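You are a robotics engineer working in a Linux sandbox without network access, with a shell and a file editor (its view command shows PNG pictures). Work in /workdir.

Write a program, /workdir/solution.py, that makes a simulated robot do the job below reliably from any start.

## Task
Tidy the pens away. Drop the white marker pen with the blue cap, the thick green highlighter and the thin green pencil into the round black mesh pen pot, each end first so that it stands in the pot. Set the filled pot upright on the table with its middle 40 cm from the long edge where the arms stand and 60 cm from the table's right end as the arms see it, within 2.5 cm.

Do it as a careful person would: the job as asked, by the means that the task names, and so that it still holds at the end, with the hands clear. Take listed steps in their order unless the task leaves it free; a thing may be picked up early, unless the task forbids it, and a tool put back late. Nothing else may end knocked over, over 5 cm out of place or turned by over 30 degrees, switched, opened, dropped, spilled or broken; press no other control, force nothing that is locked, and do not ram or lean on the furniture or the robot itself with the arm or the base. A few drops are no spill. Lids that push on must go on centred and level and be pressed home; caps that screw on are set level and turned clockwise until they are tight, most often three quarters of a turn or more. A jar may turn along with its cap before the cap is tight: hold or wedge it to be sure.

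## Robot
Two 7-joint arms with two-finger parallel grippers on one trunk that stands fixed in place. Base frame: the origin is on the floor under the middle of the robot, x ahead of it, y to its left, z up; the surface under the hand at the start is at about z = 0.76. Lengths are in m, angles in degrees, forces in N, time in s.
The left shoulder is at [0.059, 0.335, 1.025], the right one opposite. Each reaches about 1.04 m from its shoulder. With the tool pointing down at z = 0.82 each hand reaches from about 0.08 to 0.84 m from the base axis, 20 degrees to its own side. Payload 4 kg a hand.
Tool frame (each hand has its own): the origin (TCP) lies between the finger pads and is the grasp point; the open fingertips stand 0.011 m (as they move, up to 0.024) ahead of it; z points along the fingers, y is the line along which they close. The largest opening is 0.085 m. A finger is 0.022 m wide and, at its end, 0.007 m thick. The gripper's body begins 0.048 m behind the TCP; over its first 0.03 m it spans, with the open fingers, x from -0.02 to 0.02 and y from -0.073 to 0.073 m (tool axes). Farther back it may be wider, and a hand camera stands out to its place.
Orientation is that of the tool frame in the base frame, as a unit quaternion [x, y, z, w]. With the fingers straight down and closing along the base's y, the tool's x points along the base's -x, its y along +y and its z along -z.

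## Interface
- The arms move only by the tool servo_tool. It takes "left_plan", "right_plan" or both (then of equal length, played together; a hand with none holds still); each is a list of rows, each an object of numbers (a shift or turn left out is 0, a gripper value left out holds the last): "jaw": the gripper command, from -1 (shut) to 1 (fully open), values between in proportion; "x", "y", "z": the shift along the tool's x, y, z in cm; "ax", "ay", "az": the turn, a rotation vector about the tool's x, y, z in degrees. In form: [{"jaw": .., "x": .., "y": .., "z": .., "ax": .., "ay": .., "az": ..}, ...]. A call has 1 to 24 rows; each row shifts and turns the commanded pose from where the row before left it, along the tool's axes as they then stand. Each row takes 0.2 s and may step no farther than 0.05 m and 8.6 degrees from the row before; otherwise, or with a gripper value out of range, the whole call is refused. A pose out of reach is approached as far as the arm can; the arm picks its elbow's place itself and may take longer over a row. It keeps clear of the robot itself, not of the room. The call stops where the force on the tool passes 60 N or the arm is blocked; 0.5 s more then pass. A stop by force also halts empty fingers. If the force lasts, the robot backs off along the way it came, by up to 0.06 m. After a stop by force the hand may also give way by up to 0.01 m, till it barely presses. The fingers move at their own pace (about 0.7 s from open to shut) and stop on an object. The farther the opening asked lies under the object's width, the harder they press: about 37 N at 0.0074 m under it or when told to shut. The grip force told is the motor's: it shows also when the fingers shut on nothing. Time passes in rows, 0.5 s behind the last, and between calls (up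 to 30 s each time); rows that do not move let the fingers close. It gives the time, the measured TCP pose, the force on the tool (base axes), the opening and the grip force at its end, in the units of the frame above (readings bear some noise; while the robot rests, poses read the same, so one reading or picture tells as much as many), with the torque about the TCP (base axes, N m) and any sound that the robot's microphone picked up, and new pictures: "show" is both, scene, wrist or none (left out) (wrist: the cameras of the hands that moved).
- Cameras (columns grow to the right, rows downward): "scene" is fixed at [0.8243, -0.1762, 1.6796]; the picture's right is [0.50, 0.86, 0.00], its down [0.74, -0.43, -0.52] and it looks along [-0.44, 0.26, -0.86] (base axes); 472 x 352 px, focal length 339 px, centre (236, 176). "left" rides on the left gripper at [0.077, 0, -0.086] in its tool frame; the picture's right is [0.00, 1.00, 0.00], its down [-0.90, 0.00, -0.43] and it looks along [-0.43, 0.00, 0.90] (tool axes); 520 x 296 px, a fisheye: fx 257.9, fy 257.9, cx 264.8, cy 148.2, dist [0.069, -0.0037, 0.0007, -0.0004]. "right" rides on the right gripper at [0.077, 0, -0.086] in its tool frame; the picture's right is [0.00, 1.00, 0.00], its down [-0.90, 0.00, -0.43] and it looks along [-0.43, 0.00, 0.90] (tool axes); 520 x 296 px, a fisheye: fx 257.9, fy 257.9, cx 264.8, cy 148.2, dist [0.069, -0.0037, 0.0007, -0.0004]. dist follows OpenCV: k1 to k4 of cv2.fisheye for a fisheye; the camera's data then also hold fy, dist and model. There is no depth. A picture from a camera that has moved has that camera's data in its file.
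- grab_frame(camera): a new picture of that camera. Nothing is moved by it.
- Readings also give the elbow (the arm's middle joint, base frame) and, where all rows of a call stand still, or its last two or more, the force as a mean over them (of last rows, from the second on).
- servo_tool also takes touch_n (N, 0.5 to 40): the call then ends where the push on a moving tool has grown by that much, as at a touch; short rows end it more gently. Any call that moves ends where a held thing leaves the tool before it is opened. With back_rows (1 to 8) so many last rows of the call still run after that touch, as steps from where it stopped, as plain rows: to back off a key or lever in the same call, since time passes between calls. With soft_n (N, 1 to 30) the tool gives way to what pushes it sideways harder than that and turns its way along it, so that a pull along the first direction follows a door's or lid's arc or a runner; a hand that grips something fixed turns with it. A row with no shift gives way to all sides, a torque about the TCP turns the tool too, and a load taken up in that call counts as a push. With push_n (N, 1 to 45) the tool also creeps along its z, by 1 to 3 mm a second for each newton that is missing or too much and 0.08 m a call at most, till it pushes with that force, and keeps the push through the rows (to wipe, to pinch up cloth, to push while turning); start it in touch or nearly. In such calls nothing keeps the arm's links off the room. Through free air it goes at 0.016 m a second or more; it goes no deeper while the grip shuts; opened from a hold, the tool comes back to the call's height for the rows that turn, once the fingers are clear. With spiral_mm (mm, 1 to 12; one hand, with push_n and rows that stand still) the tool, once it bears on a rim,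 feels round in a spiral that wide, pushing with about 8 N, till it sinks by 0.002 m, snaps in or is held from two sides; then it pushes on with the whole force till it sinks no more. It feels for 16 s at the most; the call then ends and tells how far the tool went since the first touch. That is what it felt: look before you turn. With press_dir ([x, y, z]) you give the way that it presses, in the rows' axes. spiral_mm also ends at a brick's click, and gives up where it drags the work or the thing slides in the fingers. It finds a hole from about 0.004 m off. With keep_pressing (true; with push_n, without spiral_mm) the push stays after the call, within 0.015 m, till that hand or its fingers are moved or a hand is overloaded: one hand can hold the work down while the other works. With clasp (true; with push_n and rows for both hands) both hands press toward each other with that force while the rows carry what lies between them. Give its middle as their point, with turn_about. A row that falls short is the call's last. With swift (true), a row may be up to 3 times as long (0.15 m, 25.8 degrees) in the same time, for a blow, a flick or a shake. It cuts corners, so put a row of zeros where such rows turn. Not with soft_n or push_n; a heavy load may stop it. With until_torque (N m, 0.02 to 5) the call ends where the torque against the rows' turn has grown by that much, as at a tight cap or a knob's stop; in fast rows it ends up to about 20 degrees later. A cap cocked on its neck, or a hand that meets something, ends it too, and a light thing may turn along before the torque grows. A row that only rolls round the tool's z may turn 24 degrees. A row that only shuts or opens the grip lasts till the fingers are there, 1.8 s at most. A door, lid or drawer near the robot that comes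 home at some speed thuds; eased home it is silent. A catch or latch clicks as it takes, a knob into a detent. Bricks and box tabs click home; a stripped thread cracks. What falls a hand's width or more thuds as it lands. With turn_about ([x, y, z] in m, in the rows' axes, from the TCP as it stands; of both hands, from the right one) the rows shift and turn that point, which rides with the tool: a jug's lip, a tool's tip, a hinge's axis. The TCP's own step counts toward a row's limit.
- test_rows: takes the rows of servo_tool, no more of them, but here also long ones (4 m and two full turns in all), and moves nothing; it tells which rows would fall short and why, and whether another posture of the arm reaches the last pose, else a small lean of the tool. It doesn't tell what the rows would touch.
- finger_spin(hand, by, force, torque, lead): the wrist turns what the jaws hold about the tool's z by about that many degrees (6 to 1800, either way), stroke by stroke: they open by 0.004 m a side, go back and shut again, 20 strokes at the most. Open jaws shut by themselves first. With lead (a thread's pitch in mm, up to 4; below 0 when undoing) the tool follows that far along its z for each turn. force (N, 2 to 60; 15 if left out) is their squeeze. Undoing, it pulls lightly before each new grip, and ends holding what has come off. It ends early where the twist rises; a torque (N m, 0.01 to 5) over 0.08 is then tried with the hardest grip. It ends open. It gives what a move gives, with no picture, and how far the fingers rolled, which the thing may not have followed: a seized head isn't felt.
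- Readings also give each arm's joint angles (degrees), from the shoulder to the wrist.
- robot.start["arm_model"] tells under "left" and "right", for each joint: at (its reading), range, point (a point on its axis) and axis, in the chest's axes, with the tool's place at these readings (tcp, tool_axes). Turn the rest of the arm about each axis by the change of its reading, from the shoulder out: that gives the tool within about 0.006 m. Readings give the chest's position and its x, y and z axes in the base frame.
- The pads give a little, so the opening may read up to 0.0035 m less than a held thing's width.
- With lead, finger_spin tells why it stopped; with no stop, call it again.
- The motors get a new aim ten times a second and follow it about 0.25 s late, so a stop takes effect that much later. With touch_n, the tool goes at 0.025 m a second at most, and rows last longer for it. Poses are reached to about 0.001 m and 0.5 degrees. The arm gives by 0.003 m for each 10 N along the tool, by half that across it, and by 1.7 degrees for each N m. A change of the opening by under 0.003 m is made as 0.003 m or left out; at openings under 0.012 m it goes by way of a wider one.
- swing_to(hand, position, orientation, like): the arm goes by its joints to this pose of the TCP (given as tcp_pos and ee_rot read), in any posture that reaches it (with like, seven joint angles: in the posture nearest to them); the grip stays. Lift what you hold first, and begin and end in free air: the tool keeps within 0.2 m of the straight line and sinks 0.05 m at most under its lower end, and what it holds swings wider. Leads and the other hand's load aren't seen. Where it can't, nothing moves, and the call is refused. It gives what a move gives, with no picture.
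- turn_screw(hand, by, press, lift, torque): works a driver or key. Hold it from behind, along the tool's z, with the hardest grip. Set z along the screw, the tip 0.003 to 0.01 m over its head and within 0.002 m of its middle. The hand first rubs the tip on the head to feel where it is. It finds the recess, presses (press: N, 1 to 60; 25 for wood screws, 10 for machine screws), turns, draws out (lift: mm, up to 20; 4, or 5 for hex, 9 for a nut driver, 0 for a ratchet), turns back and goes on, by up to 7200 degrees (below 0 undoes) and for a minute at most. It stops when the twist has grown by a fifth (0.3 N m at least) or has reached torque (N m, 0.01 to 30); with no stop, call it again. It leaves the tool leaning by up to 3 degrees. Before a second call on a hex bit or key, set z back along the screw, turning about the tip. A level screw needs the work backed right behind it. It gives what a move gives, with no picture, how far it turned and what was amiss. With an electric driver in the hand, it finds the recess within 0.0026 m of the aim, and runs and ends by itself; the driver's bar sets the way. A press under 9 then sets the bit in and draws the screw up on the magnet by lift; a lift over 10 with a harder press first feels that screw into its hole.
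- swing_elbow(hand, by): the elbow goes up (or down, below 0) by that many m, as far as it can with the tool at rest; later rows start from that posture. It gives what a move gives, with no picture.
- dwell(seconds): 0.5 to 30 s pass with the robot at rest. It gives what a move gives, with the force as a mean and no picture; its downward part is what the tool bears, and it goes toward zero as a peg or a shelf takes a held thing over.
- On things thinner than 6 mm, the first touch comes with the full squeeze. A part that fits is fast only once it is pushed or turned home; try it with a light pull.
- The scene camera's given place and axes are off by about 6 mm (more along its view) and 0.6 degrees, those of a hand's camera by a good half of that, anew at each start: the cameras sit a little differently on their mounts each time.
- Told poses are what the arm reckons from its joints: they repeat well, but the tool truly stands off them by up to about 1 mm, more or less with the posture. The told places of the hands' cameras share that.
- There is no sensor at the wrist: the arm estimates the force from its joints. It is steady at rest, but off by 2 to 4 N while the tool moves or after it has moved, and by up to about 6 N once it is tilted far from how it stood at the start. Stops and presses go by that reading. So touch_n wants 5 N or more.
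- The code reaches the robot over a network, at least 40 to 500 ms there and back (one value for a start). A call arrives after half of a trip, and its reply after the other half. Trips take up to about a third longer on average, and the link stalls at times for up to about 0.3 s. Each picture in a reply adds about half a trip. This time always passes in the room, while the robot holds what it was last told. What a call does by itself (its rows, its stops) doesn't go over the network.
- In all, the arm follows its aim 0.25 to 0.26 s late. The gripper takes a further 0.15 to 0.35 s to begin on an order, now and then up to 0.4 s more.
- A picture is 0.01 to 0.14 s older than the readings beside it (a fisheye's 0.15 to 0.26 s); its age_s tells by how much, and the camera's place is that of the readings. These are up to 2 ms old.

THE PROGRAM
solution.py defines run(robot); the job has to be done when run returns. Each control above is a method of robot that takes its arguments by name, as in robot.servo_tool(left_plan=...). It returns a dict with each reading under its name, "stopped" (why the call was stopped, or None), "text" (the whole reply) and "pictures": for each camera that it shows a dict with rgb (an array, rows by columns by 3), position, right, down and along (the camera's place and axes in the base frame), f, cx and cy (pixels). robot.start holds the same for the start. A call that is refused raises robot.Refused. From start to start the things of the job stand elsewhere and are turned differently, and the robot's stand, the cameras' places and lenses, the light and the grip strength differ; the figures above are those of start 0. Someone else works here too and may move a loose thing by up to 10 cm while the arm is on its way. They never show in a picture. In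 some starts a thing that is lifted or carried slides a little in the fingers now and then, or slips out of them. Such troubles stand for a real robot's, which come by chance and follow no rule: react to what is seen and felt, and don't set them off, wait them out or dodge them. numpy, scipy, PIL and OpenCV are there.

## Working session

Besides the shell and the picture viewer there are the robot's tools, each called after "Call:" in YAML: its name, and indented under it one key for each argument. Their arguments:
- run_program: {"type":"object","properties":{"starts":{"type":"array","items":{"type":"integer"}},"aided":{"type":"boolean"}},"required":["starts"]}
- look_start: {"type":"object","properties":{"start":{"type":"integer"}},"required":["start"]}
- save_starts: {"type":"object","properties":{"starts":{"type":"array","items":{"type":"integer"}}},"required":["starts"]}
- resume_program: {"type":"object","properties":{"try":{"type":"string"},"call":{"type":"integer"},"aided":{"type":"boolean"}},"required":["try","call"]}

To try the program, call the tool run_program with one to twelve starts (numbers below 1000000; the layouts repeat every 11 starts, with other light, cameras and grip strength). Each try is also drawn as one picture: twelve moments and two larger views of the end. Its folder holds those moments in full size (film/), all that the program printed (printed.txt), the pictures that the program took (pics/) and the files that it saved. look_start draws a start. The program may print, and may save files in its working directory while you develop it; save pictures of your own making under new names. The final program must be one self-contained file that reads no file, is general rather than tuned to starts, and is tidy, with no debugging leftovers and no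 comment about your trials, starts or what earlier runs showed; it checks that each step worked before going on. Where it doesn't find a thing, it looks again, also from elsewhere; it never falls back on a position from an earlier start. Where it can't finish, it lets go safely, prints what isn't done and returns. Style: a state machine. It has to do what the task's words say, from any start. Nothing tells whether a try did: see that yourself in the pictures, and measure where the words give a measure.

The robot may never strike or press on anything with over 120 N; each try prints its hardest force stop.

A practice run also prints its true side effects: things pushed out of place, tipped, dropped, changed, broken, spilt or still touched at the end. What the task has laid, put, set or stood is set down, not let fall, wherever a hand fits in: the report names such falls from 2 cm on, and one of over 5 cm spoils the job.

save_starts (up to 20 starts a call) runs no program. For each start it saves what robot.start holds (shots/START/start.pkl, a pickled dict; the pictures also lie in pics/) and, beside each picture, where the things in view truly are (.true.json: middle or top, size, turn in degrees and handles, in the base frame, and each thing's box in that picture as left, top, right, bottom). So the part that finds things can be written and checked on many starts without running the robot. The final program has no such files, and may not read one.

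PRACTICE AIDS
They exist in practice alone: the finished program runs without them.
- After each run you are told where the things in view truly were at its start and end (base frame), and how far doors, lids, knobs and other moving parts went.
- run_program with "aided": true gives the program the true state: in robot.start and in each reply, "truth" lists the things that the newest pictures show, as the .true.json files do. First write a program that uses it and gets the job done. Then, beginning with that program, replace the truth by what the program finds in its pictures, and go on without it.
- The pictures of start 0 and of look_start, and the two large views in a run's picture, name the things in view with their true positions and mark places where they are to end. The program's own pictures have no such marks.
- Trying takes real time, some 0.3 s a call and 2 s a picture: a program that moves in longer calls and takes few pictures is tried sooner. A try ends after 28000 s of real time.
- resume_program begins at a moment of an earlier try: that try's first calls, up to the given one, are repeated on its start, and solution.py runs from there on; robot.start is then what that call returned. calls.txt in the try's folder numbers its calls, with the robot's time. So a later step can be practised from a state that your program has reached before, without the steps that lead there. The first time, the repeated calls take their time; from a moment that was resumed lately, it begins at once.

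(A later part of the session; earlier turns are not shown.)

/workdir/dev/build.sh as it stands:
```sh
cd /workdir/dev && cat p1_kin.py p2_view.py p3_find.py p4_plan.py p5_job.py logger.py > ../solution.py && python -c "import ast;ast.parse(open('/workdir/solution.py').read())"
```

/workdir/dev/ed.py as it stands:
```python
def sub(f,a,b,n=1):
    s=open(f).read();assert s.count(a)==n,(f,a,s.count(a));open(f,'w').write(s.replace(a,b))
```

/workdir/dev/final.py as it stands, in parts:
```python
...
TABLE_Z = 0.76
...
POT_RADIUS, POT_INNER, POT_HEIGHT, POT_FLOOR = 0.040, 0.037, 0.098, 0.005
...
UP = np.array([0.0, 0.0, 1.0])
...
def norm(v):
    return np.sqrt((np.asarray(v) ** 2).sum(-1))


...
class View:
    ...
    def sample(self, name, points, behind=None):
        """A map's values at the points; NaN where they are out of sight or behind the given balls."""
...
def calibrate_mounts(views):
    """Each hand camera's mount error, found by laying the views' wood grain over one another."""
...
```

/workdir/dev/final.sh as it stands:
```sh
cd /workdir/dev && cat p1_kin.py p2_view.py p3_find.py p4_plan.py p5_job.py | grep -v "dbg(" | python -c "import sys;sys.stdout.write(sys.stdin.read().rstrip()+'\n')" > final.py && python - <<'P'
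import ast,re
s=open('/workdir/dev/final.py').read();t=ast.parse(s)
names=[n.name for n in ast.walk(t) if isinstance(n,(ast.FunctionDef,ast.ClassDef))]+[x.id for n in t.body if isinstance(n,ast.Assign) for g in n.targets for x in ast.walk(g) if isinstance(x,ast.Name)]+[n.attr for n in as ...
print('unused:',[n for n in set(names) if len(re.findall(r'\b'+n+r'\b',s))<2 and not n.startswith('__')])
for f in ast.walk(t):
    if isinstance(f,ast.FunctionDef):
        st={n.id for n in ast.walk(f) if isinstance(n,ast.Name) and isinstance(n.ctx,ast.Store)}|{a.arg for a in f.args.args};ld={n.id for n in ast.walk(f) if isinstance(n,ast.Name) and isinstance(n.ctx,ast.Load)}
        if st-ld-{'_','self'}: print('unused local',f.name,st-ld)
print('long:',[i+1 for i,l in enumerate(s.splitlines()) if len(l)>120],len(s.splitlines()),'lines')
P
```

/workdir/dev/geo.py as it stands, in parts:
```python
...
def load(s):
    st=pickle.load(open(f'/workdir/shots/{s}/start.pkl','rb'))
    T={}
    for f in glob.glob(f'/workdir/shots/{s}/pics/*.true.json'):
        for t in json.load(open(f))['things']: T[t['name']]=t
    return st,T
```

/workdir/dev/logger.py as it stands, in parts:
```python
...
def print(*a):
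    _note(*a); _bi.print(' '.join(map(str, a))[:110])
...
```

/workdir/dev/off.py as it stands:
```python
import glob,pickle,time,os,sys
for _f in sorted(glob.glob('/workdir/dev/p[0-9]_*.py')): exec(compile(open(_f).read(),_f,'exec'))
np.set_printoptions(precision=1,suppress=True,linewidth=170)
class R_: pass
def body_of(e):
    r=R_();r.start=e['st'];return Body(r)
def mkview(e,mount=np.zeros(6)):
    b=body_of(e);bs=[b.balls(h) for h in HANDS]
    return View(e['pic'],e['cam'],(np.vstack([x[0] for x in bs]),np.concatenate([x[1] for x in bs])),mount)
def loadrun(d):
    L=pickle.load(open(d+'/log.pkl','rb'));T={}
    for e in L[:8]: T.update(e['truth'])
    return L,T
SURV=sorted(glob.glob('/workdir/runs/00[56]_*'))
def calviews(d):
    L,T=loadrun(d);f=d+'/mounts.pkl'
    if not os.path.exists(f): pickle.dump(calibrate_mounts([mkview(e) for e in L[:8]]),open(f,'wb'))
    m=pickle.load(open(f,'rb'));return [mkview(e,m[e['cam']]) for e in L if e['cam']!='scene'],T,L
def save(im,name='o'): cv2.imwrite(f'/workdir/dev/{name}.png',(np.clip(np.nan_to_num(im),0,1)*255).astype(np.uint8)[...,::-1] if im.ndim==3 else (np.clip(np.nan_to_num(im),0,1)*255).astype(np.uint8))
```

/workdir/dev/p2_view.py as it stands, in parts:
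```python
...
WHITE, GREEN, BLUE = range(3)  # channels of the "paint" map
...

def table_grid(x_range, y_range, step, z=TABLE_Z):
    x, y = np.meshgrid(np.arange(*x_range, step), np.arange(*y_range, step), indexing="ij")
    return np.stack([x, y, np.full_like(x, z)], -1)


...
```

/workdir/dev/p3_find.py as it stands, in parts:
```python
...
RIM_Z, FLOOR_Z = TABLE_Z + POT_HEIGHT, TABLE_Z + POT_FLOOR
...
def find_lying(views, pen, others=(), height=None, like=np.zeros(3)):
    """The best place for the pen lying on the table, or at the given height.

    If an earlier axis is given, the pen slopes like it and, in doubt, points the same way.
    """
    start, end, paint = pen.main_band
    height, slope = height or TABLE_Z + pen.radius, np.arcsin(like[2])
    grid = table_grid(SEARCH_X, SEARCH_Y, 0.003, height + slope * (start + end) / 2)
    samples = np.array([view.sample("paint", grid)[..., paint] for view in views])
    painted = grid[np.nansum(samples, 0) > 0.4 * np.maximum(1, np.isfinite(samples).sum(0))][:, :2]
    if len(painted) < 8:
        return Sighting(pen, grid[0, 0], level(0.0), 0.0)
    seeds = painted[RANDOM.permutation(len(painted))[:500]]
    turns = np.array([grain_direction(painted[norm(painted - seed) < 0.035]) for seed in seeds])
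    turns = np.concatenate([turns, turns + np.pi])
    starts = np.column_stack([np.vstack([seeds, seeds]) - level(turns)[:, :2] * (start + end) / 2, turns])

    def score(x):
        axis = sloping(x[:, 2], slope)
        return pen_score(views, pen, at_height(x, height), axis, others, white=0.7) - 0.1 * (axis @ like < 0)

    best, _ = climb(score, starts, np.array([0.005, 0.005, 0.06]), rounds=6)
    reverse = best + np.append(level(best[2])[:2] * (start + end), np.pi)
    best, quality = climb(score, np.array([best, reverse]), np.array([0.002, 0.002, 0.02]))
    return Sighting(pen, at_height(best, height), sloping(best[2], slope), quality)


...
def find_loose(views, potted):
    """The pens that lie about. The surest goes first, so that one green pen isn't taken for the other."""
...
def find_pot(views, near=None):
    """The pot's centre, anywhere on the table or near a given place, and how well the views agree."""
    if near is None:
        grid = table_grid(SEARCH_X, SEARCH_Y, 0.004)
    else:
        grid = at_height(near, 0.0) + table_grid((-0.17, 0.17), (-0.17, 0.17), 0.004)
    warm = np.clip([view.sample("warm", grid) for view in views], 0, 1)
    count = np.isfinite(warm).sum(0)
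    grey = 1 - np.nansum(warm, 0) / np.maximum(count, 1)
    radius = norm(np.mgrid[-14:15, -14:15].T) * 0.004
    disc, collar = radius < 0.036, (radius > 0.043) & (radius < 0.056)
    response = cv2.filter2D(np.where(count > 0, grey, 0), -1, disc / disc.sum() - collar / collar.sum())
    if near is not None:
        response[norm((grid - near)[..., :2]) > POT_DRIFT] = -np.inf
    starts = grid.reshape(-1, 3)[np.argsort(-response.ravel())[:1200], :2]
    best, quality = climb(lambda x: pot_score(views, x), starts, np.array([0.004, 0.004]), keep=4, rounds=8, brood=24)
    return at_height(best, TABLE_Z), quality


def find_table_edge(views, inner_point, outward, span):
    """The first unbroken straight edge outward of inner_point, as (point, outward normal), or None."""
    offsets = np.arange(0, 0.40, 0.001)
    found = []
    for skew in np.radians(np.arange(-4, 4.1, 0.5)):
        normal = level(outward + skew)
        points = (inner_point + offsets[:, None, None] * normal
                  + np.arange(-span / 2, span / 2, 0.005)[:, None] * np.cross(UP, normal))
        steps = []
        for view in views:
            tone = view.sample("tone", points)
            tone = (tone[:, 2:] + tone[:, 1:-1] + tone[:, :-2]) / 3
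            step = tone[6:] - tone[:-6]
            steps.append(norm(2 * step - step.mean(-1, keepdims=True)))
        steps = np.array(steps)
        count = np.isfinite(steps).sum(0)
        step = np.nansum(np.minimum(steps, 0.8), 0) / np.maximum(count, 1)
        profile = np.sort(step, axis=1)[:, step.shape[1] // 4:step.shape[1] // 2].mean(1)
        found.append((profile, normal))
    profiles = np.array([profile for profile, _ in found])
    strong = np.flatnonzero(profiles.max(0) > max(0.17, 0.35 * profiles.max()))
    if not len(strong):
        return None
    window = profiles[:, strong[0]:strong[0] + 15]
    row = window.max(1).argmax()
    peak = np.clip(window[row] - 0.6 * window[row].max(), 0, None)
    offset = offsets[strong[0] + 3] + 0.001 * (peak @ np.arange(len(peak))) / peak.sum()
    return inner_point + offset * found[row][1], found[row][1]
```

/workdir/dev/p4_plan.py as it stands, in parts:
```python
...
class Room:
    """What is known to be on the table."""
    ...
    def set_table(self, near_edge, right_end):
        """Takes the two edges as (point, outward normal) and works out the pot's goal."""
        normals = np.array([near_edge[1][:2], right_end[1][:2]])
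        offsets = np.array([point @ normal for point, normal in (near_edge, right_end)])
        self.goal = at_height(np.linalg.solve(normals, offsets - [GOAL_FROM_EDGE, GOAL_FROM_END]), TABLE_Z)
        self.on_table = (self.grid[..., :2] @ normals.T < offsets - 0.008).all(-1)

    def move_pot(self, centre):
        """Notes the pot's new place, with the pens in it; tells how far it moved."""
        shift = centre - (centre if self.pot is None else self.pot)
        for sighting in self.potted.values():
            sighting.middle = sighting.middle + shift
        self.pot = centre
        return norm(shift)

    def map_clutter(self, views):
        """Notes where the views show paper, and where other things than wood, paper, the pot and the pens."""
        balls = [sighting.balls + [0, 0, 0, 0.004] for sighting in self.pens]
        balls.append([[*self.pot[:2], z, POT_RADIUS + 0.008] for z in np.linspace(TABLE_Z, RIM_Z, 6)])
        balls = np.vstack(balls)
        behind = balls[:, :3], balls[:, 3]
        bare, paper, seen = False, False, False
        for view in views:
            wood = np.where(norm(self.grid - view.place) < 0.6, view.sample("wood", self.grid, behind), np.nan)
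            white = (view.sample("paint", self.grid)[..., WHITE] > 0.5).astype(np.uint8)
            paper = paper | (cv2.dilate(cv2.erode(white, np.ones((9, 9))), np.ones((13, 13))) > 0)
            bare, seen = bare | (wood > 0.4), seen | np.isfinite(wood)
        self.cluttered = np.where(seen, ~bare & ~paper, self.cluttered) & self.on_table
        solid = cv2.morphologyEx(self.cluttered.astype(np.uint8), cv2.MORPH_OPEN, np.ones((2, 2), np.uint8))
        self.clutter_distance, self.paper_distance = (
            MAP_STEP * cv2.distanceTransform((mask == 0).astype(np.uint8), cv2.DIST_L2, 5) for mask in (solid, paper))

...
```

View /workdir/dev/o.png

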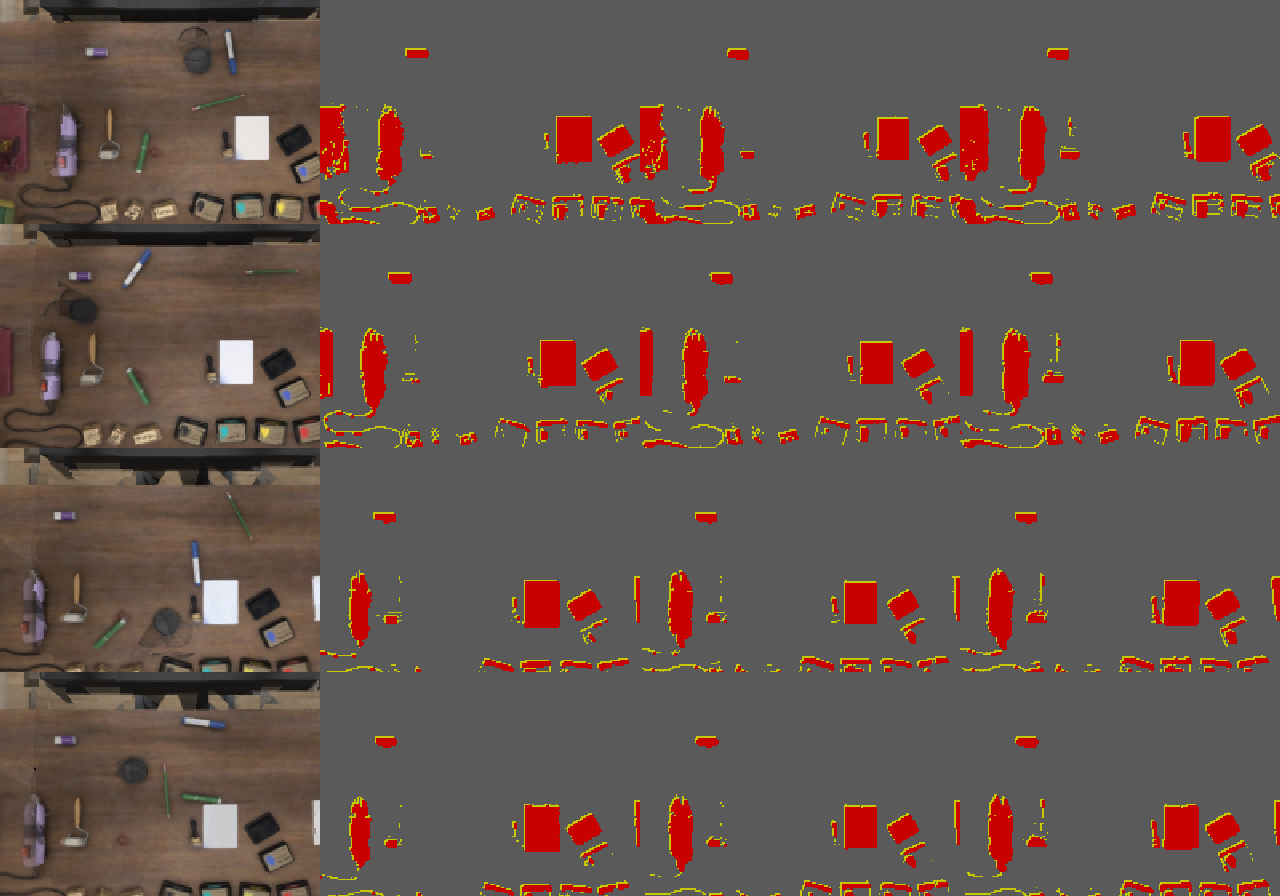

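```bash
cd /workdir/dev && cat > t19.py <<'P'
exec(open('off.py').read())
ims=[]
for d in sorted(glob.glob('/workdir/runs/015*')+glob.glob('/workdir/runs/017*')+glob.glob('/workdir/runs/012*')):
    L,T=loadrun(d);f=d+'/mounts.pkl'
    if not os.path.exists(f): pickle.dump(calibrate_mounts([mkview(e) for e in L[:8]]),open(f,'wb'))
    m=pickle.load(open(f,'rb'));V=[mkview(e,m[e['cam']]) for e in L[:8]];del L
    r=Room();top=np.array(T['craft table']['top'])
    r.move_pot(find_pot(V)[0]);r.loose=find_loose(V,{})
    balls=[s.balls+[0,0,0,0.004] for s in r.pens];balls.append([[*r.pot[:2],z,POT_RADIUS+0.008] for z in np.linspace(TABLE_Z,RIM_Z,6)]);balls=np.vstack(balls);behind=balls[:,:3],balls[:,3]
    g=r.grid+0.01*UP;rel=g-top
    W=np.array([np.where(norm(g-v.place)<0.6,v.sample('wood',g,behind),np.nan) for v in V]);n=np.isfinite(W).sum(0);mean=np.where(n>0,np.nansum(W,0)/np.maximum(n,1),1)
    free=(rel[...,0]>-0.41)&(((rel[...,0]<-0.16)&(rel[...,1]>-0.46)&(rel[...,1]<0.25))|((rel[...,0]<0.09)&(rel[...,1]>-0.42)&(rel[...,1]<-0.15)))
    handle=(np.abs(rel[...,1]+0.47)<0.012)&(rel[...,0]>-0.145)&(rel[...,0]<-0.10)
    print(d[-7:],[(int((free&(mean<t)).sum()),int((handle&(mean<t)).sum())) for t in (0.3,0.4,0.5,0.6,0.7)],flush=True)
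    im=np.zeros(mean.shape+(3,),np.uint8)+90;im[mean<0.6]=(0,200,200);im[mean<0.45]=(0,0,200);ims.append(im[:130,40:280])
cv2.imwrite('o.png',np.vstack([np.hstack(ims[i:i+5]) for i in range(0,20,5)]))
P
timeout 570 python t19.py 2>&1 | grep -v Warn
```

```text
start11 [(0, 0), (0, 1), (0, 13), (0, 19), (2, 31)]
start12 [(0, 16), (0, 22), (0, 27), (1, 35), (4, 42)]
start13 [(0, 3), (0, 7), (0, 12), (0, 20), (0, 29)]
start15 [(0, 0), (0, 0), (0, 5), (1, 14), (4, 23)]
start16 [(0, 3), (0, 10), (0, 13), (0, 24), (1, 30)]
_start6 [(0, 1), (0, 3), (0, 9), (0, 20), (0, 31)]
start18 [(0, 8), (0, 10), (0, 12), (0, 20), (0, 26)]
start19 [(0, 4), (0, 12), (0, 16), (0, 22), (0, 29)]
start20 [(0, 6), (0, 12), (0, 18), (1, 24), (4, 34)]
start21 [(0, 5), (0, 9), (0, 19), (0, 24), (3, 30)]
start22 [(0, 0), (0, 6), (0, 15), (0, 25), (0, 31)]
start23 [(0, 3), (0, 5), (0, 14), (0, 24), (1, 31)]
start24 [(0, 7), (0, 10), (0, 19), (0, 22), (1, 33)]
start25 [(0, 8), (0, 9), (0, 15), (0, 22), (0, 32)]
start21 [(0, 6), (1, 6), (1, 18), (2, 25), (8, 30)]
start26 [(0, 4), (0, 6), (0, 24), (0, 29), (3, 33)]
start27 [(0, 7), (0, 9), (0, 16), (0, 24), (0, 35)]
start28 [(0, 2), (0, 6), (0, 12), (0, 24), (2, 30)]
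start29 [(0, 6), (0, 12), (0, 21), (0, 29), (44, 31)]
start30 [(0, 3), (0, 5), (0, 7), (0, 16), (0, 21)]
```

View /workdir/dev/o.png

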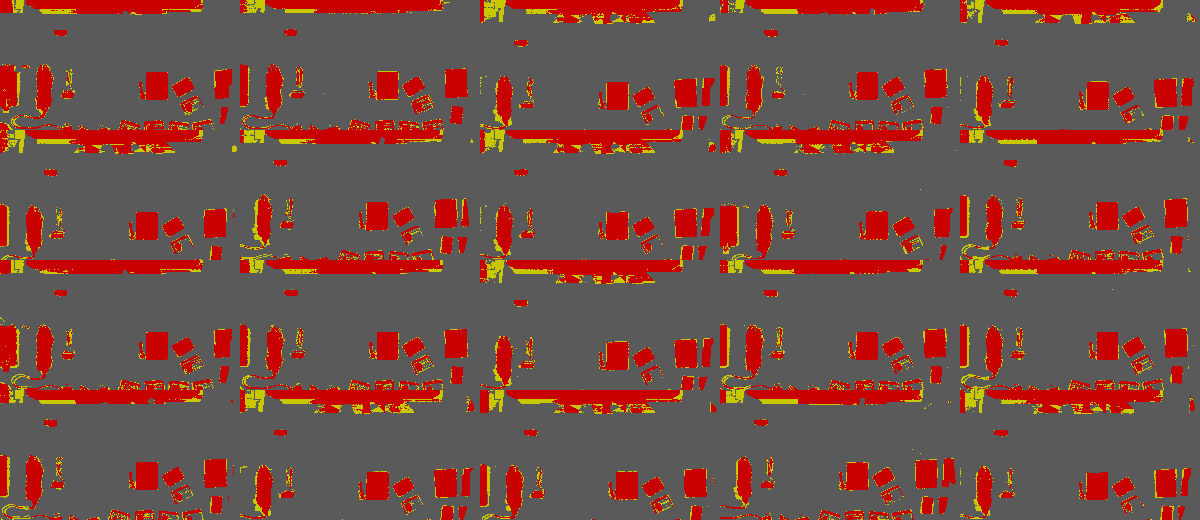

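```bash
cd /workdir/dev && python - <<'P'
s=open('p4_plan.py').read()
a=s.index("        behind = balls[:, :3], balls[:, 3]\n");b=s.index("        self.clutter_distance, self.paper_distance = (")
s=s[:a]+'''        behind, raised = (balls[:, :3], balls[:, 3]), self.grid + 0.01 * UP  # thin things show best at half height
        wood = [np.where(norm(raised - view.place) < 0.6, view.sample("wood", raised, behind), np.nan) for view in views]
        white = [view.sample("paint", self.grid)[..., WHITE] for view in views]
        sheets = (mean_seen(white) > 0.5).astype(np.uint8)
        paper = cv2.dilate(cv2.erode(sheets, np.ones((11, 11))), np.ones((15, 15))) > 0
        seen = np.isfinite(wood).any(0)
        self.cluttered = np.where(seen, (mean_seen(wood) < 0.6) & ~paper, self.cluttered) & self.on_table
        solid = self.cluttered & (cv2.blur(self.cluttered.astype(np.float32), (3, 3)) > 0.3)
'''+s[b:]
s=s.replace('''        wood = [np.where(norm(raised - view.place) < 0.6, view.sample("wood", raised, behind), np.nan) for view in views]
''','''        wood = [np.where(norm(raised - view.place) < 0.6, view.sample("wood", raised, behind), np.nan)
                for view in views]
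''')
s=s.replace("MAP_STEP * cv2.distanceTransform((mask == 0).astype(np.uint8), cv2.DIST_L2, 5) for mask in (solid, paper))","MAP_STEP * cv2.distanceTransform((~mask).astype(np.uint8), cv2.DIST_L2, 5) for mask in (solid, paper))")
open('p4_plan.py','w').write(s)
from ed import sub
sub('p2_view.py','''def table_grid(''','''def mean_seen(samples):
    """The mean over the views that show each point; 0 where none does."""
    return np.nansum(samples, 0) / np.maximum(np.isfinite(samples).sum(0), 1)


def table_grid(''')
sub('p3_find.py','''    samples = np.array([view.sample("paint", grid)[..., paint] for view in views])
    painted = grid[np.nansum(samples, 0) > 0.4 * np.maximum(1, np.isfinite(samples).sum(0))][:, :2]
''','''    painted = grid[mean_seen([view.sample("paint", grid)[..., paint] for view in views]) > 0.4][:, :2]
''')
sub('p3_find.py','''    warm = np.clip([view.sample("warm", grid) for view in views], 0, 1)
    count = np.isfinite(warm).sum(0)
    grey = 1 - np.nansum(warm, 0) / np.maximum(count, 1)
''','''    grey = mean_seen([1 - np.clip(view.sample("warm", grid), 0, 1) for view in views])
''')
sub('p3_find.py','cv2.filter2D(np.where(count > 0, grey, 0), -1,','cv2.filter2D(grey, -1,')
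sub('p3_find.py','''        steps = np.array(steps)
        count = np.isfinite(steps).sum(0)
        step = np.nansum(np.minimum(steps, 0.8), 0) / np.maximum(count, 1)
''','''        step = mean_seen(np.minimum(steps, 0.8))
''')
P
bash build.sh; bash final.sh; timeout 500 python t17.py
```

```text
unused: []
long: [] 1486 lines
start22 0 lift 0.012 [48.  0.] | start22 1 lift 0.012 [42. 21.] | 
start23 0 lift 0.012 [ 52. -13.] | start23 1 lift 0.012 [42. 15.] | 
start24 0 lift 0.012 [ 66. -12.] | start24 1 lift 0.012 [48.  9.] | 
start25 0 lift 0.012 [ 44. -19.] | start25 1 lift 0.012 [42. 15.] | 
start26 0 lift 0.012 [ 57. -13.] | start26 1 lift 0.012 [42. 15.] | 
start27 0 lift 0.012 [ 69. -10.] | start27 1 lift 0.012 [46. 13.] | 
start28 0 lift 0.012 [ 59. -13.] | start28 1 lift 0.012 [46. 17.] | 
start29 0 lift 0.012 [ 53. -10.] | start29 1 lift 0.012 [42. 11.] | 
start30 0 lift 0.012 [ 57. -15.] | start30 1 lift 0.012 [48.  9.] | 
start20 0 lift 0.012 [52. -5.] | start20 1 lift 0.012 [46. 23.] | 
start21 0 lift 0.012 [50. -9.] | start21 1 lift 0.012 [42. 15.] | 
grasp_pen r 353 0.9151711444306528 [515.1  79.  764. ] [-0.8  0.6  0. ]
grasp_pen r 358 0.8624328223464509 [513.   80.6 764. ] [-0.8  0.6  0. ]
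grasp_pen r 360 0.7939016243116188 [514.4  77.9 764. ] [-0.8  0.6  0. ]
```

View /workdir/dev/o.png

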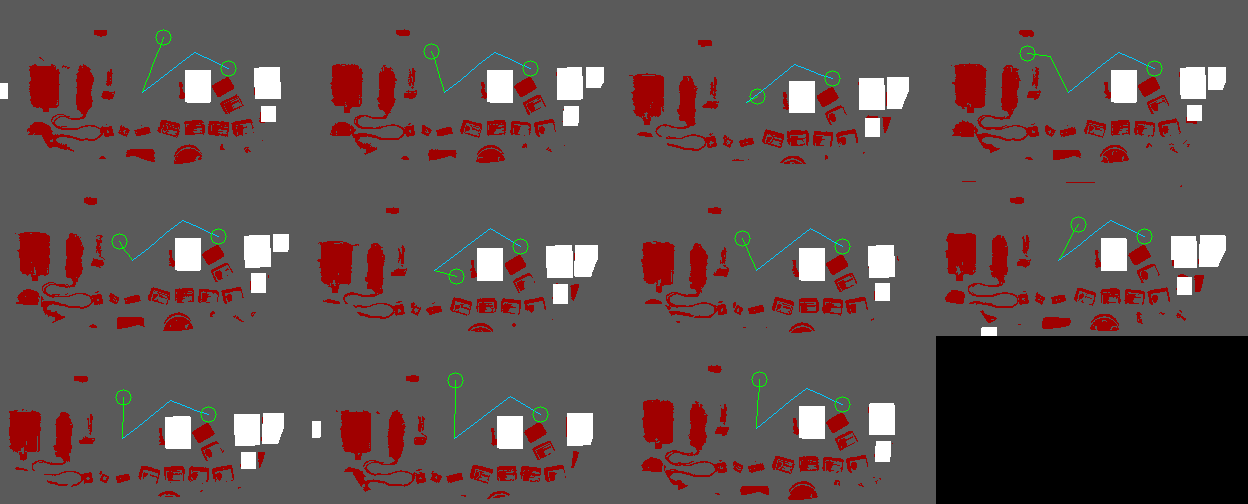

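```bash
cd /workdir/dev && python - <<'P'
from ed import sub
sub('p4_plan.py','offsets - 0.008).all(-1)','offsets - 0.015).all(-1)')
P
bash build.sh; bash final.sh
```

```text
unused: []
long: [] 1486 lines
```

Call:
run_program:
  starts: [31,32,33,34,35,36]
  aided: true

```text
start 31: the program ran to its end; ended at 395 s after 162 calls; force stops 0; side effects: none; picture: runs/018_start31/film.png
truly, at the start (base frame, m): marker pen middle [0.581, 0.07, 0.769], turned 169.0 degrees; pen pot middle [0.38, -0.043, 0.809], turned -106.0 degrees; highlighter middle [0.657, -0.061, 0.768], turned -112.0 degrees; pencil middle [0.417, 0.238, 0.764], turned 32.0 degrees; craft table top [0.695, 0.25, 0.76], turned -90.0 degrees; eraser middle [0.37, -0.26, 0.766], turned -90.0 degrees; white card with a blue corner middle [0.639, 0.226, 0.761], its own corners [[0.57, 0.281, 0.76], [0.569, 0.173, 0.76], [0.709, 0.172, 0.76], [0.709, 0.28, 0.76]], 100% lying open; blending tool for blue ink middle [0.653, 0.144, 0.773], turned -84.0 degrees
truly, at the end (base frame, m): marker pen middle [0.669, -0.03, 0.831], turned 118.0 degrees; pen pot middle [0.669, -0.053, 0.809], turned -109.0 degrees; highlighter middle [0.689, -0.047, 0.825], turned 106.0 degrees; pencil middle [0.67, -0.07, 0.836], turned -69.0 degrees; craft table top [0.695, 0.25, 0.76], turned -90.0 degrees; embosser lever middle [0.617, -0.54, 0.875], turned to -0.0 degrees (shut 0.0, open 33.0); eraser middle [0.37, -0.26, 0.766], turned -90.0 degrees; embosser die middle [0.66, -0.54, 0.783], slid to -0.0 (shut 0.0, open 0.008); seal embosser middle [0.637, -0.54, 0.803], turned -90.0 degrees; blank white card middle [0.625, 0.575, 0.761], its own corners [[0.553, 0.625, 0.76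], [0.558, 0.517, 0.76], [0.698, 0.525, 0.76], [0.692, 0.632, 0.76]], 100% lying open; blue ink pad middle [0.645, 0.358, 0.768], turned -59.0 degrees; craft heat tool middle [0.646, -0.335, 0.785], turned -90.0 degrees; heat tool switch middle [0.705, -0.336, 0.815], turned to -12.0 degrees (shut -12.0, open 12.0)
truly, parts that move: embosser lever turns from 0 (shut) to 33 (open) degrees: -0 at the start, -0 to -0 on the way, -0 at the end; embosser die slides from 0 (shut) to 8 (open) mm: -0 at the start, -0 to -0 on the way, -0 at the end; heat tool switch turns from -12 (shut) to 12 (open) degrees: -12 at the start, -12 to -12 on the way, -12 at the end; rubber roller turns from 0 (shut) to 360 (open) degrees: 1.8 at the start, 1.8 to 1.8 on the way, 1.8 at the end
Done: the three pens stand in the pot, and the pot is on its spot.

start 32: the program ran to its end; ended at 355 s after 161 calls; force stops 0; side effects: none; picture: runs/018_start32/film.png
truly, at the start (base frame, m): marker pen middle [0.292, 0.218, 0.769], turned -110.0 degrees; pen pot middle [0.378, -0.084, 0.809], turned -174.0 degrees; highlighter middle [0.407, -0.216, 0.768], turned 102.0 degrees; pencil middle [0.551, 0.008, 0.764], turned 169.0 degrees; craft table top [0.645, 0.2, 0.76], turned -90.0 degrees; white card with a blue corner middle [0.589, 0.176, 0.761], its own corners [[0.52, 0.231, 0.76], [0.519, 0.123, 0.76], [0.659, 0.122, 0.76], [0.659, 0.23, 0.76]], 100% lying open; blending tool for blue ink middle [0.603, 0.094, 0.773], turned -84.0 degrees; blue foam pad middle [0.642, 0.099, 0.779], turned -84.0 degrees; blue ink pad middle [0.595, 0.308, 0.768], turned -59.0 degrees; eraser middle [0.32, -0.31, 0.766], turned -90.0 degrees; blue ink pad lid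 middle [0.684, 0.351, 0.767], turned -64.0 degrees
truly, at the end (base frame, m): marker pen middle [0.631, -0.097, 0.825], turned -136.0 degrees; pen pot middle [0.621, -0.096, 0.809], turned -127.0 degrees; highlighter middle [0.6, -0.098, 0.825], turned -6.0 degrees; pencil middle [0.631, -0.075, 0.838], turned 108.0 degrees; craft table top [0.645, 0.2, 0.76], turned -90.0 degrees; embosser lever middle [0.567, -0.59, 0.875], turned to -0.0 degrees (shut 0.0, open 33.0); blank white card middle [0.575, 0.525, 0.761], its own corners [[0.503, 0.575, 0.76], [0.508, 0.467, 0.76], [0.648, 0.475, 0.76], [0.642, 0.582, 0.76]], 100% lying open; eraser middle [0.32, -0.31, 0.766], turned -90.0 degrees; craft heat tool middle [0.596, -0.385, 0.785], turned -90.0 degrees; embosser die middle [0.61, -0.59, 0.783], slid to -0.0 (shut 0.0, open 0.008); seal embosser middle [0.587, -0.59, 0.803], turned -90.0 degrees; heat tool switch middle [0.655, -0.386, 0.815], turned to -12.0 degrees (shut -12.0, open 12.0); cream card middle [0.57, 0.665, 0.761], its own corners [[0.502, 0.721, 0.76], [0.498, 0.613, 0.76], [0.638, 0.608, 0.76], [0.642, 0.716, 0.76]], 100% lying open; blue ink pad middle [0.595, 0.308, 0.768], turned -59.0 degrees; ink roller middle [0.567, -0.27, 0.767], turned -90.0 degrees
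truly, parts that move: embosser lever turns from 0 (shut) to 33 (open) degrees: -0 at the start, -0 to -0 on the way, -0 at the end; embosser die slides from 0 (shut) to 8 (open) mm: -0 at the start, -0 to -0 on the way, -0 at the end; heat tool switch turns from -12 (shut) to 12 (open) degrees: -12 at the start, -12 to -12 on the way, -12 at the end; rubber roller turns from 0 (shut) to 360 (open) degrees: 1.8 at the start, 1.8 to 1.8 on the way, 1.8 at the end
Done: the three pens stand in the pot, and the pot is on its spot.

start 33: the program ran to its end; ended at 426 s after 162 calls; force stops 0; side effects: none; picture: runs/018_start33/film.png
truly, at the start (base frame, m): marker pen middle [0.321, 0.157, 0.769], turned 9.0 degrees; pen pot middle [0.344, 0.057, 0.809], turned 129.0 degrees; highlighter middle [0.632, -0.117, 0.768], turned 167.0 degrees; pencil middle [0.475, 0.121, 0.764], turned 105.0 degrees; craft table top [0.645, 0.25, 0.76], turned -90.0 degrees; white card with a blue corner middle [0.589, 0.226, 0.761], its own corners [[0.52, 0.281, 0.76], [0.519, 0.173, 0.76], [0.659, 0.172, 0.76], [0.659, 0.28, 0.76]], 100% lying open; blending tool for blue ink middle [0.603, 0.144, 0.773], turned -84.0 degrees; blue foam pad middle [0.642, 0.149, 0.779], turned -84.0 degrees; ink roller middle [0.567, -0.22, 0.767], turned -90.0 degrees; blue ink pad middle [0.595, 0.358, 0.768], turned -59.0 degrees; eraser middle [0.32, -0.26, 0.766], turned -90.0 degrees; rubber roller middle [0.635, -0.22, 0.776], turned to 1.8 degrees (shut 0.0, open 360.0); heat tool switch middle [0.655, -0.336, 0.815], turned to -12.0 degrees (shut -12.0, open 12.0); craft heat tool middle [0.596, -0.335, 0.785], turned -90.0 degrees
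truly, at the end (base frame, m): marker pen middle [0.634, -0.05, 0.827], turned 51.0 degrees; pen pot middle [0.62, -0.047, 0.809], turned 134.0 degrees; highlighter middle [0.628, -0.036, 0.82], turned 136.0 degrees; pencil middle [0.626, -0.062, 0.836], turned -57.0 degrees; craft table top [0.645, 0.25, 0.76], turned -90.0 degrees; embosser lever middle [0.567, -0.54, 0.875], turned to -0.0 degrees (shut 0.0, open 33.0); embosser die middle [0.61, -0.54, 0.783], slid to -0.0 (shut 0.0, open 0.008); seal embosser middle [0.587, -0.54, 0.803], turned -90.0 degrees; blank white card middle [0.575, 0.575, 0.761], its own corners [[0.503, 0.625, 0.76], [0.508, 0.517, 0.76], [0.648, 0.525, 0.76], [0.642, 0.632, 0.76]], 100% lying open; blue ink pad middle [0.595, 0.358, 0.768], turned -59.0 degrees; craft heat tool middle [0.596, -0.335, 0.785], turned -90.0 degrees; eraser middle [0.32, -0.26, 0.766], turned -90.0 degrees; heat tool switch middle [0.655, -0.336, 0.815], turned to -12.0 degrees (shut -12.0, open 12.0); cream card middle [0.57, 0.715, 0.761], its own corners [[0.502, 0.771, 0.76], [0.498, 0.663, 0.76], [0.638, 0.658, 0.76], [0.642, 0.766, 0.76]], 100% lying open; blue ink pad lid middle [0.684, 0.401, 0.767], turned -64.0 degrees
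truly, parts that move: rubber roller turns from 0 (shut) to 360 (open) degrees: 1.8 at the start, 1.8 to 1.8 on the way, 1.8 at the end; heat tool switch turns from -12 (shut) to 12 (open) degrees: -12 at the start, -12 to -12 on the way, -12 at the end; embosser lever turns from 0 (shut) to 33 (open) degrees: -0 at the start, -0 to -0 on the way, -0 at the end; embosser die slides from 0 (shut) to 8 (open) mm: -0 at the start, -0 to -0 on the way, -0 at the end
Done: the three pens stand in the pot, and the pot is on its spot.

start 34: the program ran to its end; ended at 596 s after 246 calls; force stops 0; side effects: none; picture: runs/018_start34/film.png
truly, at the start (base frame, m): marker pen middle [0.314, -0.04, 0.769], turned -78.0 degrees; pen pot middle [0.418, -0.165, 0.809], turned -27.0 degrees; highlighter middle [0.434, -0.05, 0.768], turned 43.0 degrees; pencil middle [0.472, 0.311, 0.764], turned -87.0 degrees; craft table top [0.645, 0.2, 0.76], turned -90.0 degrees; blending tool for blue ink middle [0.603, 0.094, 0.773], turned -84.0 degrees; white card with a blue corner middle [0.589, 0.176, 0.761], its own corners [[0.52, 0.231, 0.76], [0.519, 0.123, 0.76], [0.659, 0.122, 0.76], [0.659, 0.23, 0.76]], 100% lying open; blue foam pad middle [0.642, 0.099, 0.779], turned -84.0 degrees; ink roller middle [0.567, -0.27, 0.767], turned -90.0 degrees; eraser middle [0.32, -0.31, 0.766], turned -90.0 degrees; rubber roller middle [0.635, -0.27, 0.776], turned to 1.8 degrees (shut 0.0, open 360.0); blue ink pad middle [0.595, 0.308, 0.768], turned -59.0 degrees; craft heat tool middle [0.596, -0.385, 0.785], turned -90.0 degrees; heat tool switch middle [0.655, -0.386, 0.815], turned to -12.0 degrees (shut -12.0, open 12.0)
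truly, at the end (base frame, m): marker pen middle [0.614, -0.103, 0.826], turned -127.0 degrees; pen pot middle [0.62, -0.102, 0.809], turned -80.0 degrees; highlighter middle [0.605, -0.085, 0.825], turned -160.0 degrees; pencil middle [0.629, -0.12, 0.837], turned -31.0 degrees; craft table top [0.645, 0.2, 0.76], turned -90.0 degrees; embosser lever middle [0.567, -0.59, 0.875], turned to -0.0 degrees (shut 0.0, open 33.0); blank white card middle [0.575, 0.525, 0.761], its own corners [[0.503, 0.575, 0.76], [0.508, 0.467, 0.76], [0.648, 0.475, 0.76], [0.642, 0.582, 0.76]], 100% lying open; eraser middle [0.32, -0.31, 0.766], turned -90.0 degrees; craft heat tool middle [0.596, -0.385, 0.785], turned -90.0 degrees; embosser die middle [0.61, -0.59, 0.783], slid to -0.0 (shut 0.0, open 0.008); seal embosser middle [0.587, -0.59, 0.803], turned -90.0 degrees; heat tool switch middle [0.655, -0.386, 0.815], turned to -12.0 degrees (shut -12.0, open 12.0); cream card middle [0.57, 0.665, 0.761], its own corners [[0.502, 0.721, 0.76], [0.498, 0.613, 0.76], [0.638, 0.608, 0.76], [0.642, 0.716, 0.76]], 100% lying open; blue ink pad middle [0.595, 0.308, 0.768], turned -59.0 degrees; ink roller middle [0.567, -0.27, 0.767], turned -90.0 degrees
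truly, parts that move: rubber roller turns from 0 (shut) to 360 (open) degrees: 1.8 at the start, 1.8 to 1.8 on the way, 1.8 at the end; heat tool switch turns from -12 (shut) to 12 (open) degrees: -12 at the start, -12 to -12 on the way, -12 at the end; embosser lever turns from 0 (shut) to 33 (open) degrees: -0 at the start, -0 to -0 on the way, -0 at the end; embosser die slides from 0 (shut) to 8 (open) mm: -0 at the start, -0 to -0 on the way, -0 at the end
grasp_pen: the marker is no longer where it was
grasp_pen: right hand: stopped in row 5 (right hand): the held thing left the tool; the commanded pose is now 
Done: the three pens stand in the pot, and the pot is on its spot.

start 35: the program ran to its end; ended at 570 s after 250 calls; force stops 0; side effects: none; picture: runs/018_start35/film.png
truly, at the start (base frame, m): marker pen middle [0.359, -0.177, 0.769], turned 32.0 degrees; pen pot middle [0.638, -0.094, 0.809], turned -106.0 degrees; highlighter middle [0.747, -0.069, 0.768], turned 81.0 degrees; pencil middle [0.346, 0.226, 0.764], turned 96.0 degrees; craft table top [0.695, 0.15, 0.76], turned -90.0 degrees; eraser middle [0.37, -0.36, 0.766], turned -90.0 degrees; ink roller middle [0.617, -0.32, 0.767], turned -90.0 degrees
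truly, at the end (base frame, m): marker pen middle [0.668, -0.152, 0.826], turned -119.0 degrees; pen pot middle [0.671, -0.147, 0.809], turned -61.0 degrees; highlighter middle [0.674, -0.171, 0.825], turned 131.0 degrees; pencil middle [0.652, -0.154, 0.837], turned 63.0 degrees; craft table top [0.695, 0.15, 0.76], turned -90.0 degrees; embosser lever middle [0.617, -0.64, 0.875], turned to -0.0 degrees (shut 0.0, open 33.0); eraser middle [0.37, -0.36, 0.766], turned -90.0 degrees; craft heat tool middle [0.646, -0.435, 0.785], turned -90.0 degrees; heat tool switch middle [0.705, -0.436, 0.815], turned to -12.0 degrees (shut -12.0, open 12.0); ink roller middle [0.617, -0.32, 0.767], turned -90.0 degrees; embosser die middle [0.66, -0.64, 0.783], slid to -0.0 (shut 0.0, open 0.008); seal embosser middle [0.637, -0.64, 0.803], turned -90.0 degrees
truly, parts that move: embosser lever turns from 0 (shut) to 33 (open) degrees: -0 at the start, -0 to -0 on the way, -0 at the end; heat tool switch turns from -12 (shut) to 12 (open) degrees: -12 at the start, -12 to -12 on the way, -12 at the end; embosser die slides from 0 (shut) to 8 (open) mm: -0 at the start, -0 to -0 on the way, -0 at the end; rubber roller turns from 0 (shut) to 360 (open) degrees: 1.8 at the start, 1.8 to 1.8 on the way, 1.8 at the end; mister trigger turns from 0 (shut) to 22 (open) degrees: -0 at the start, -0 to -0 on the way, -0 at the end
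The marker has moved.
The marker did not get down into the pot.
aim_pen: the marker is not seen in the fingers
grasp_pen: right hand: stopped in row 4 (right hand): the held thing left the tool; the commanded pose is now 
Done: the three pens stand in the pot, and the pot is on its spot.

start 36: the program ran to its end; ended at 637 s after 286 calls; force stops 0; side effects: none; picture: runs/018_start36/film.png
truly, at the start (base frame, m): marker pen middle [0.297, -0.133, 0.769], turned 145.0 degrees; pen pot middle [0.426, -0.301, 0.809], turned 111.0 degrees; highlighter middle [0.661, -0.131, 0.768], turned 31.0 degrees; pencil middle [0.305, 0.289, 0.764], turned 91.0 degrees; craft table top [0.645, 0.2, 0.76], turned -90.0 degrees; blending tool for blue ink middle [0.603, 0.094, 0.773], turned -84.0 degrees; blue foam pad middle [0.642, 0.099, 0.779], turned -84.0 degrees; white card with a blue corner middle [0.589, 0.176, 0.761], its own corners [[0.52, 0.231, 0.76], [0.519, 0.123, 0.76], [0.659, 0.122, 0.76], [0.659, 0.23, 0.76]], 100% lying open; eraser middle [0.32, -0.31, 0.766], turned -90.0 degrees; blue ink pad middle [0.595, 0.308, 0.768], turned -59.0 degrees; ink roller middle [0.567, -0.27, 0.767], turned -90.0 degrees
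truly, at the end (base frame, m): marker pen middle [0.633, -0.084, 0.832], turned 35.0 degrees; pen pot middle [0.62, -0.099, 0.809], turned 65.0 degrees; highlighter middle [0.61, -0.079, 0.825], turned -32.0 degrees; pencil middle [0.619, -0.117, 0.836], turned 121.0 degrees; craft table top [0.645, 0.2, 0.76], turned -90.0 degrees; embosser lever middle [0.567, -0.59, 0.875], turned to -0.0 degrees (shut 0.0, open 33.0); eraser middle [0.32, -0.31, 0.766], turned -90.0 degrees; blank white card middle [0.575, 0.525, 0.761], its own corners [[0.503, 0.575, 0.76], [0.508, 0.467, 0.76], [0.648, 0.475, 0.76], [0.642, 0.582, 0.76]], 100% lying open; craft heat tool middle [0.596, -0.385, 0.785], turned -90.0 degrees; embosser die middle [0.61, -0.59, 0.783], slid to -0.0 (shut 0.0, open 0.008); seal embosser middle [0.587, -0.59, 0.803], turned -90.0 degrees; heat tool switch middle [0.655, -0.386, 0.815], turned to -12.0 degrees (shut -12.0, open 12.0); cream card middle [0.57, 0.665, 0.761], its own corners [[0.502, 0.721, 0.76], [0.498, 0.613, 0.76], [0.638, 0.608, 0.76], [0.642, 0.716, 0.76]], 100% lying open; ink roller middle [0.567, -0.27, 0.767], turned -90.0 degrees; blue ink pad middle [0.595, 0.308, 0.768], turned -59.0 degrees
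truly, parts that move: embosser lever turns from 0 (shut) to 33 (open) degrees: -0 at the start, -0 to -0 on the way, -0 at the end; embosser die slides from 0 (shut) to 8 (open) mm: -0 at the start, -0 to -0 on the way, -0 at the end; heat tool switch turns from -12 (shut) to 12 (open) degrees: -12 at the start, -12 to -12 on the way, -12 at the end; rubber roller turns from 0 (shut) to 360 (open) degrees: 1.8 at the start, 1.8 to 1.8 on the way, 1.8 at the end
grasp_pen: left hand: stopped in row 5 (left hand): the held thing left the tool; the commanded pose is now th
grasp_pen: right hand: stopped in row 6 (right hand): the held thing left the tool; the commanded pose is now 
survey: the pot is not in sight
Done: the three pens stand in the pot, and the pot is on its spot.
```

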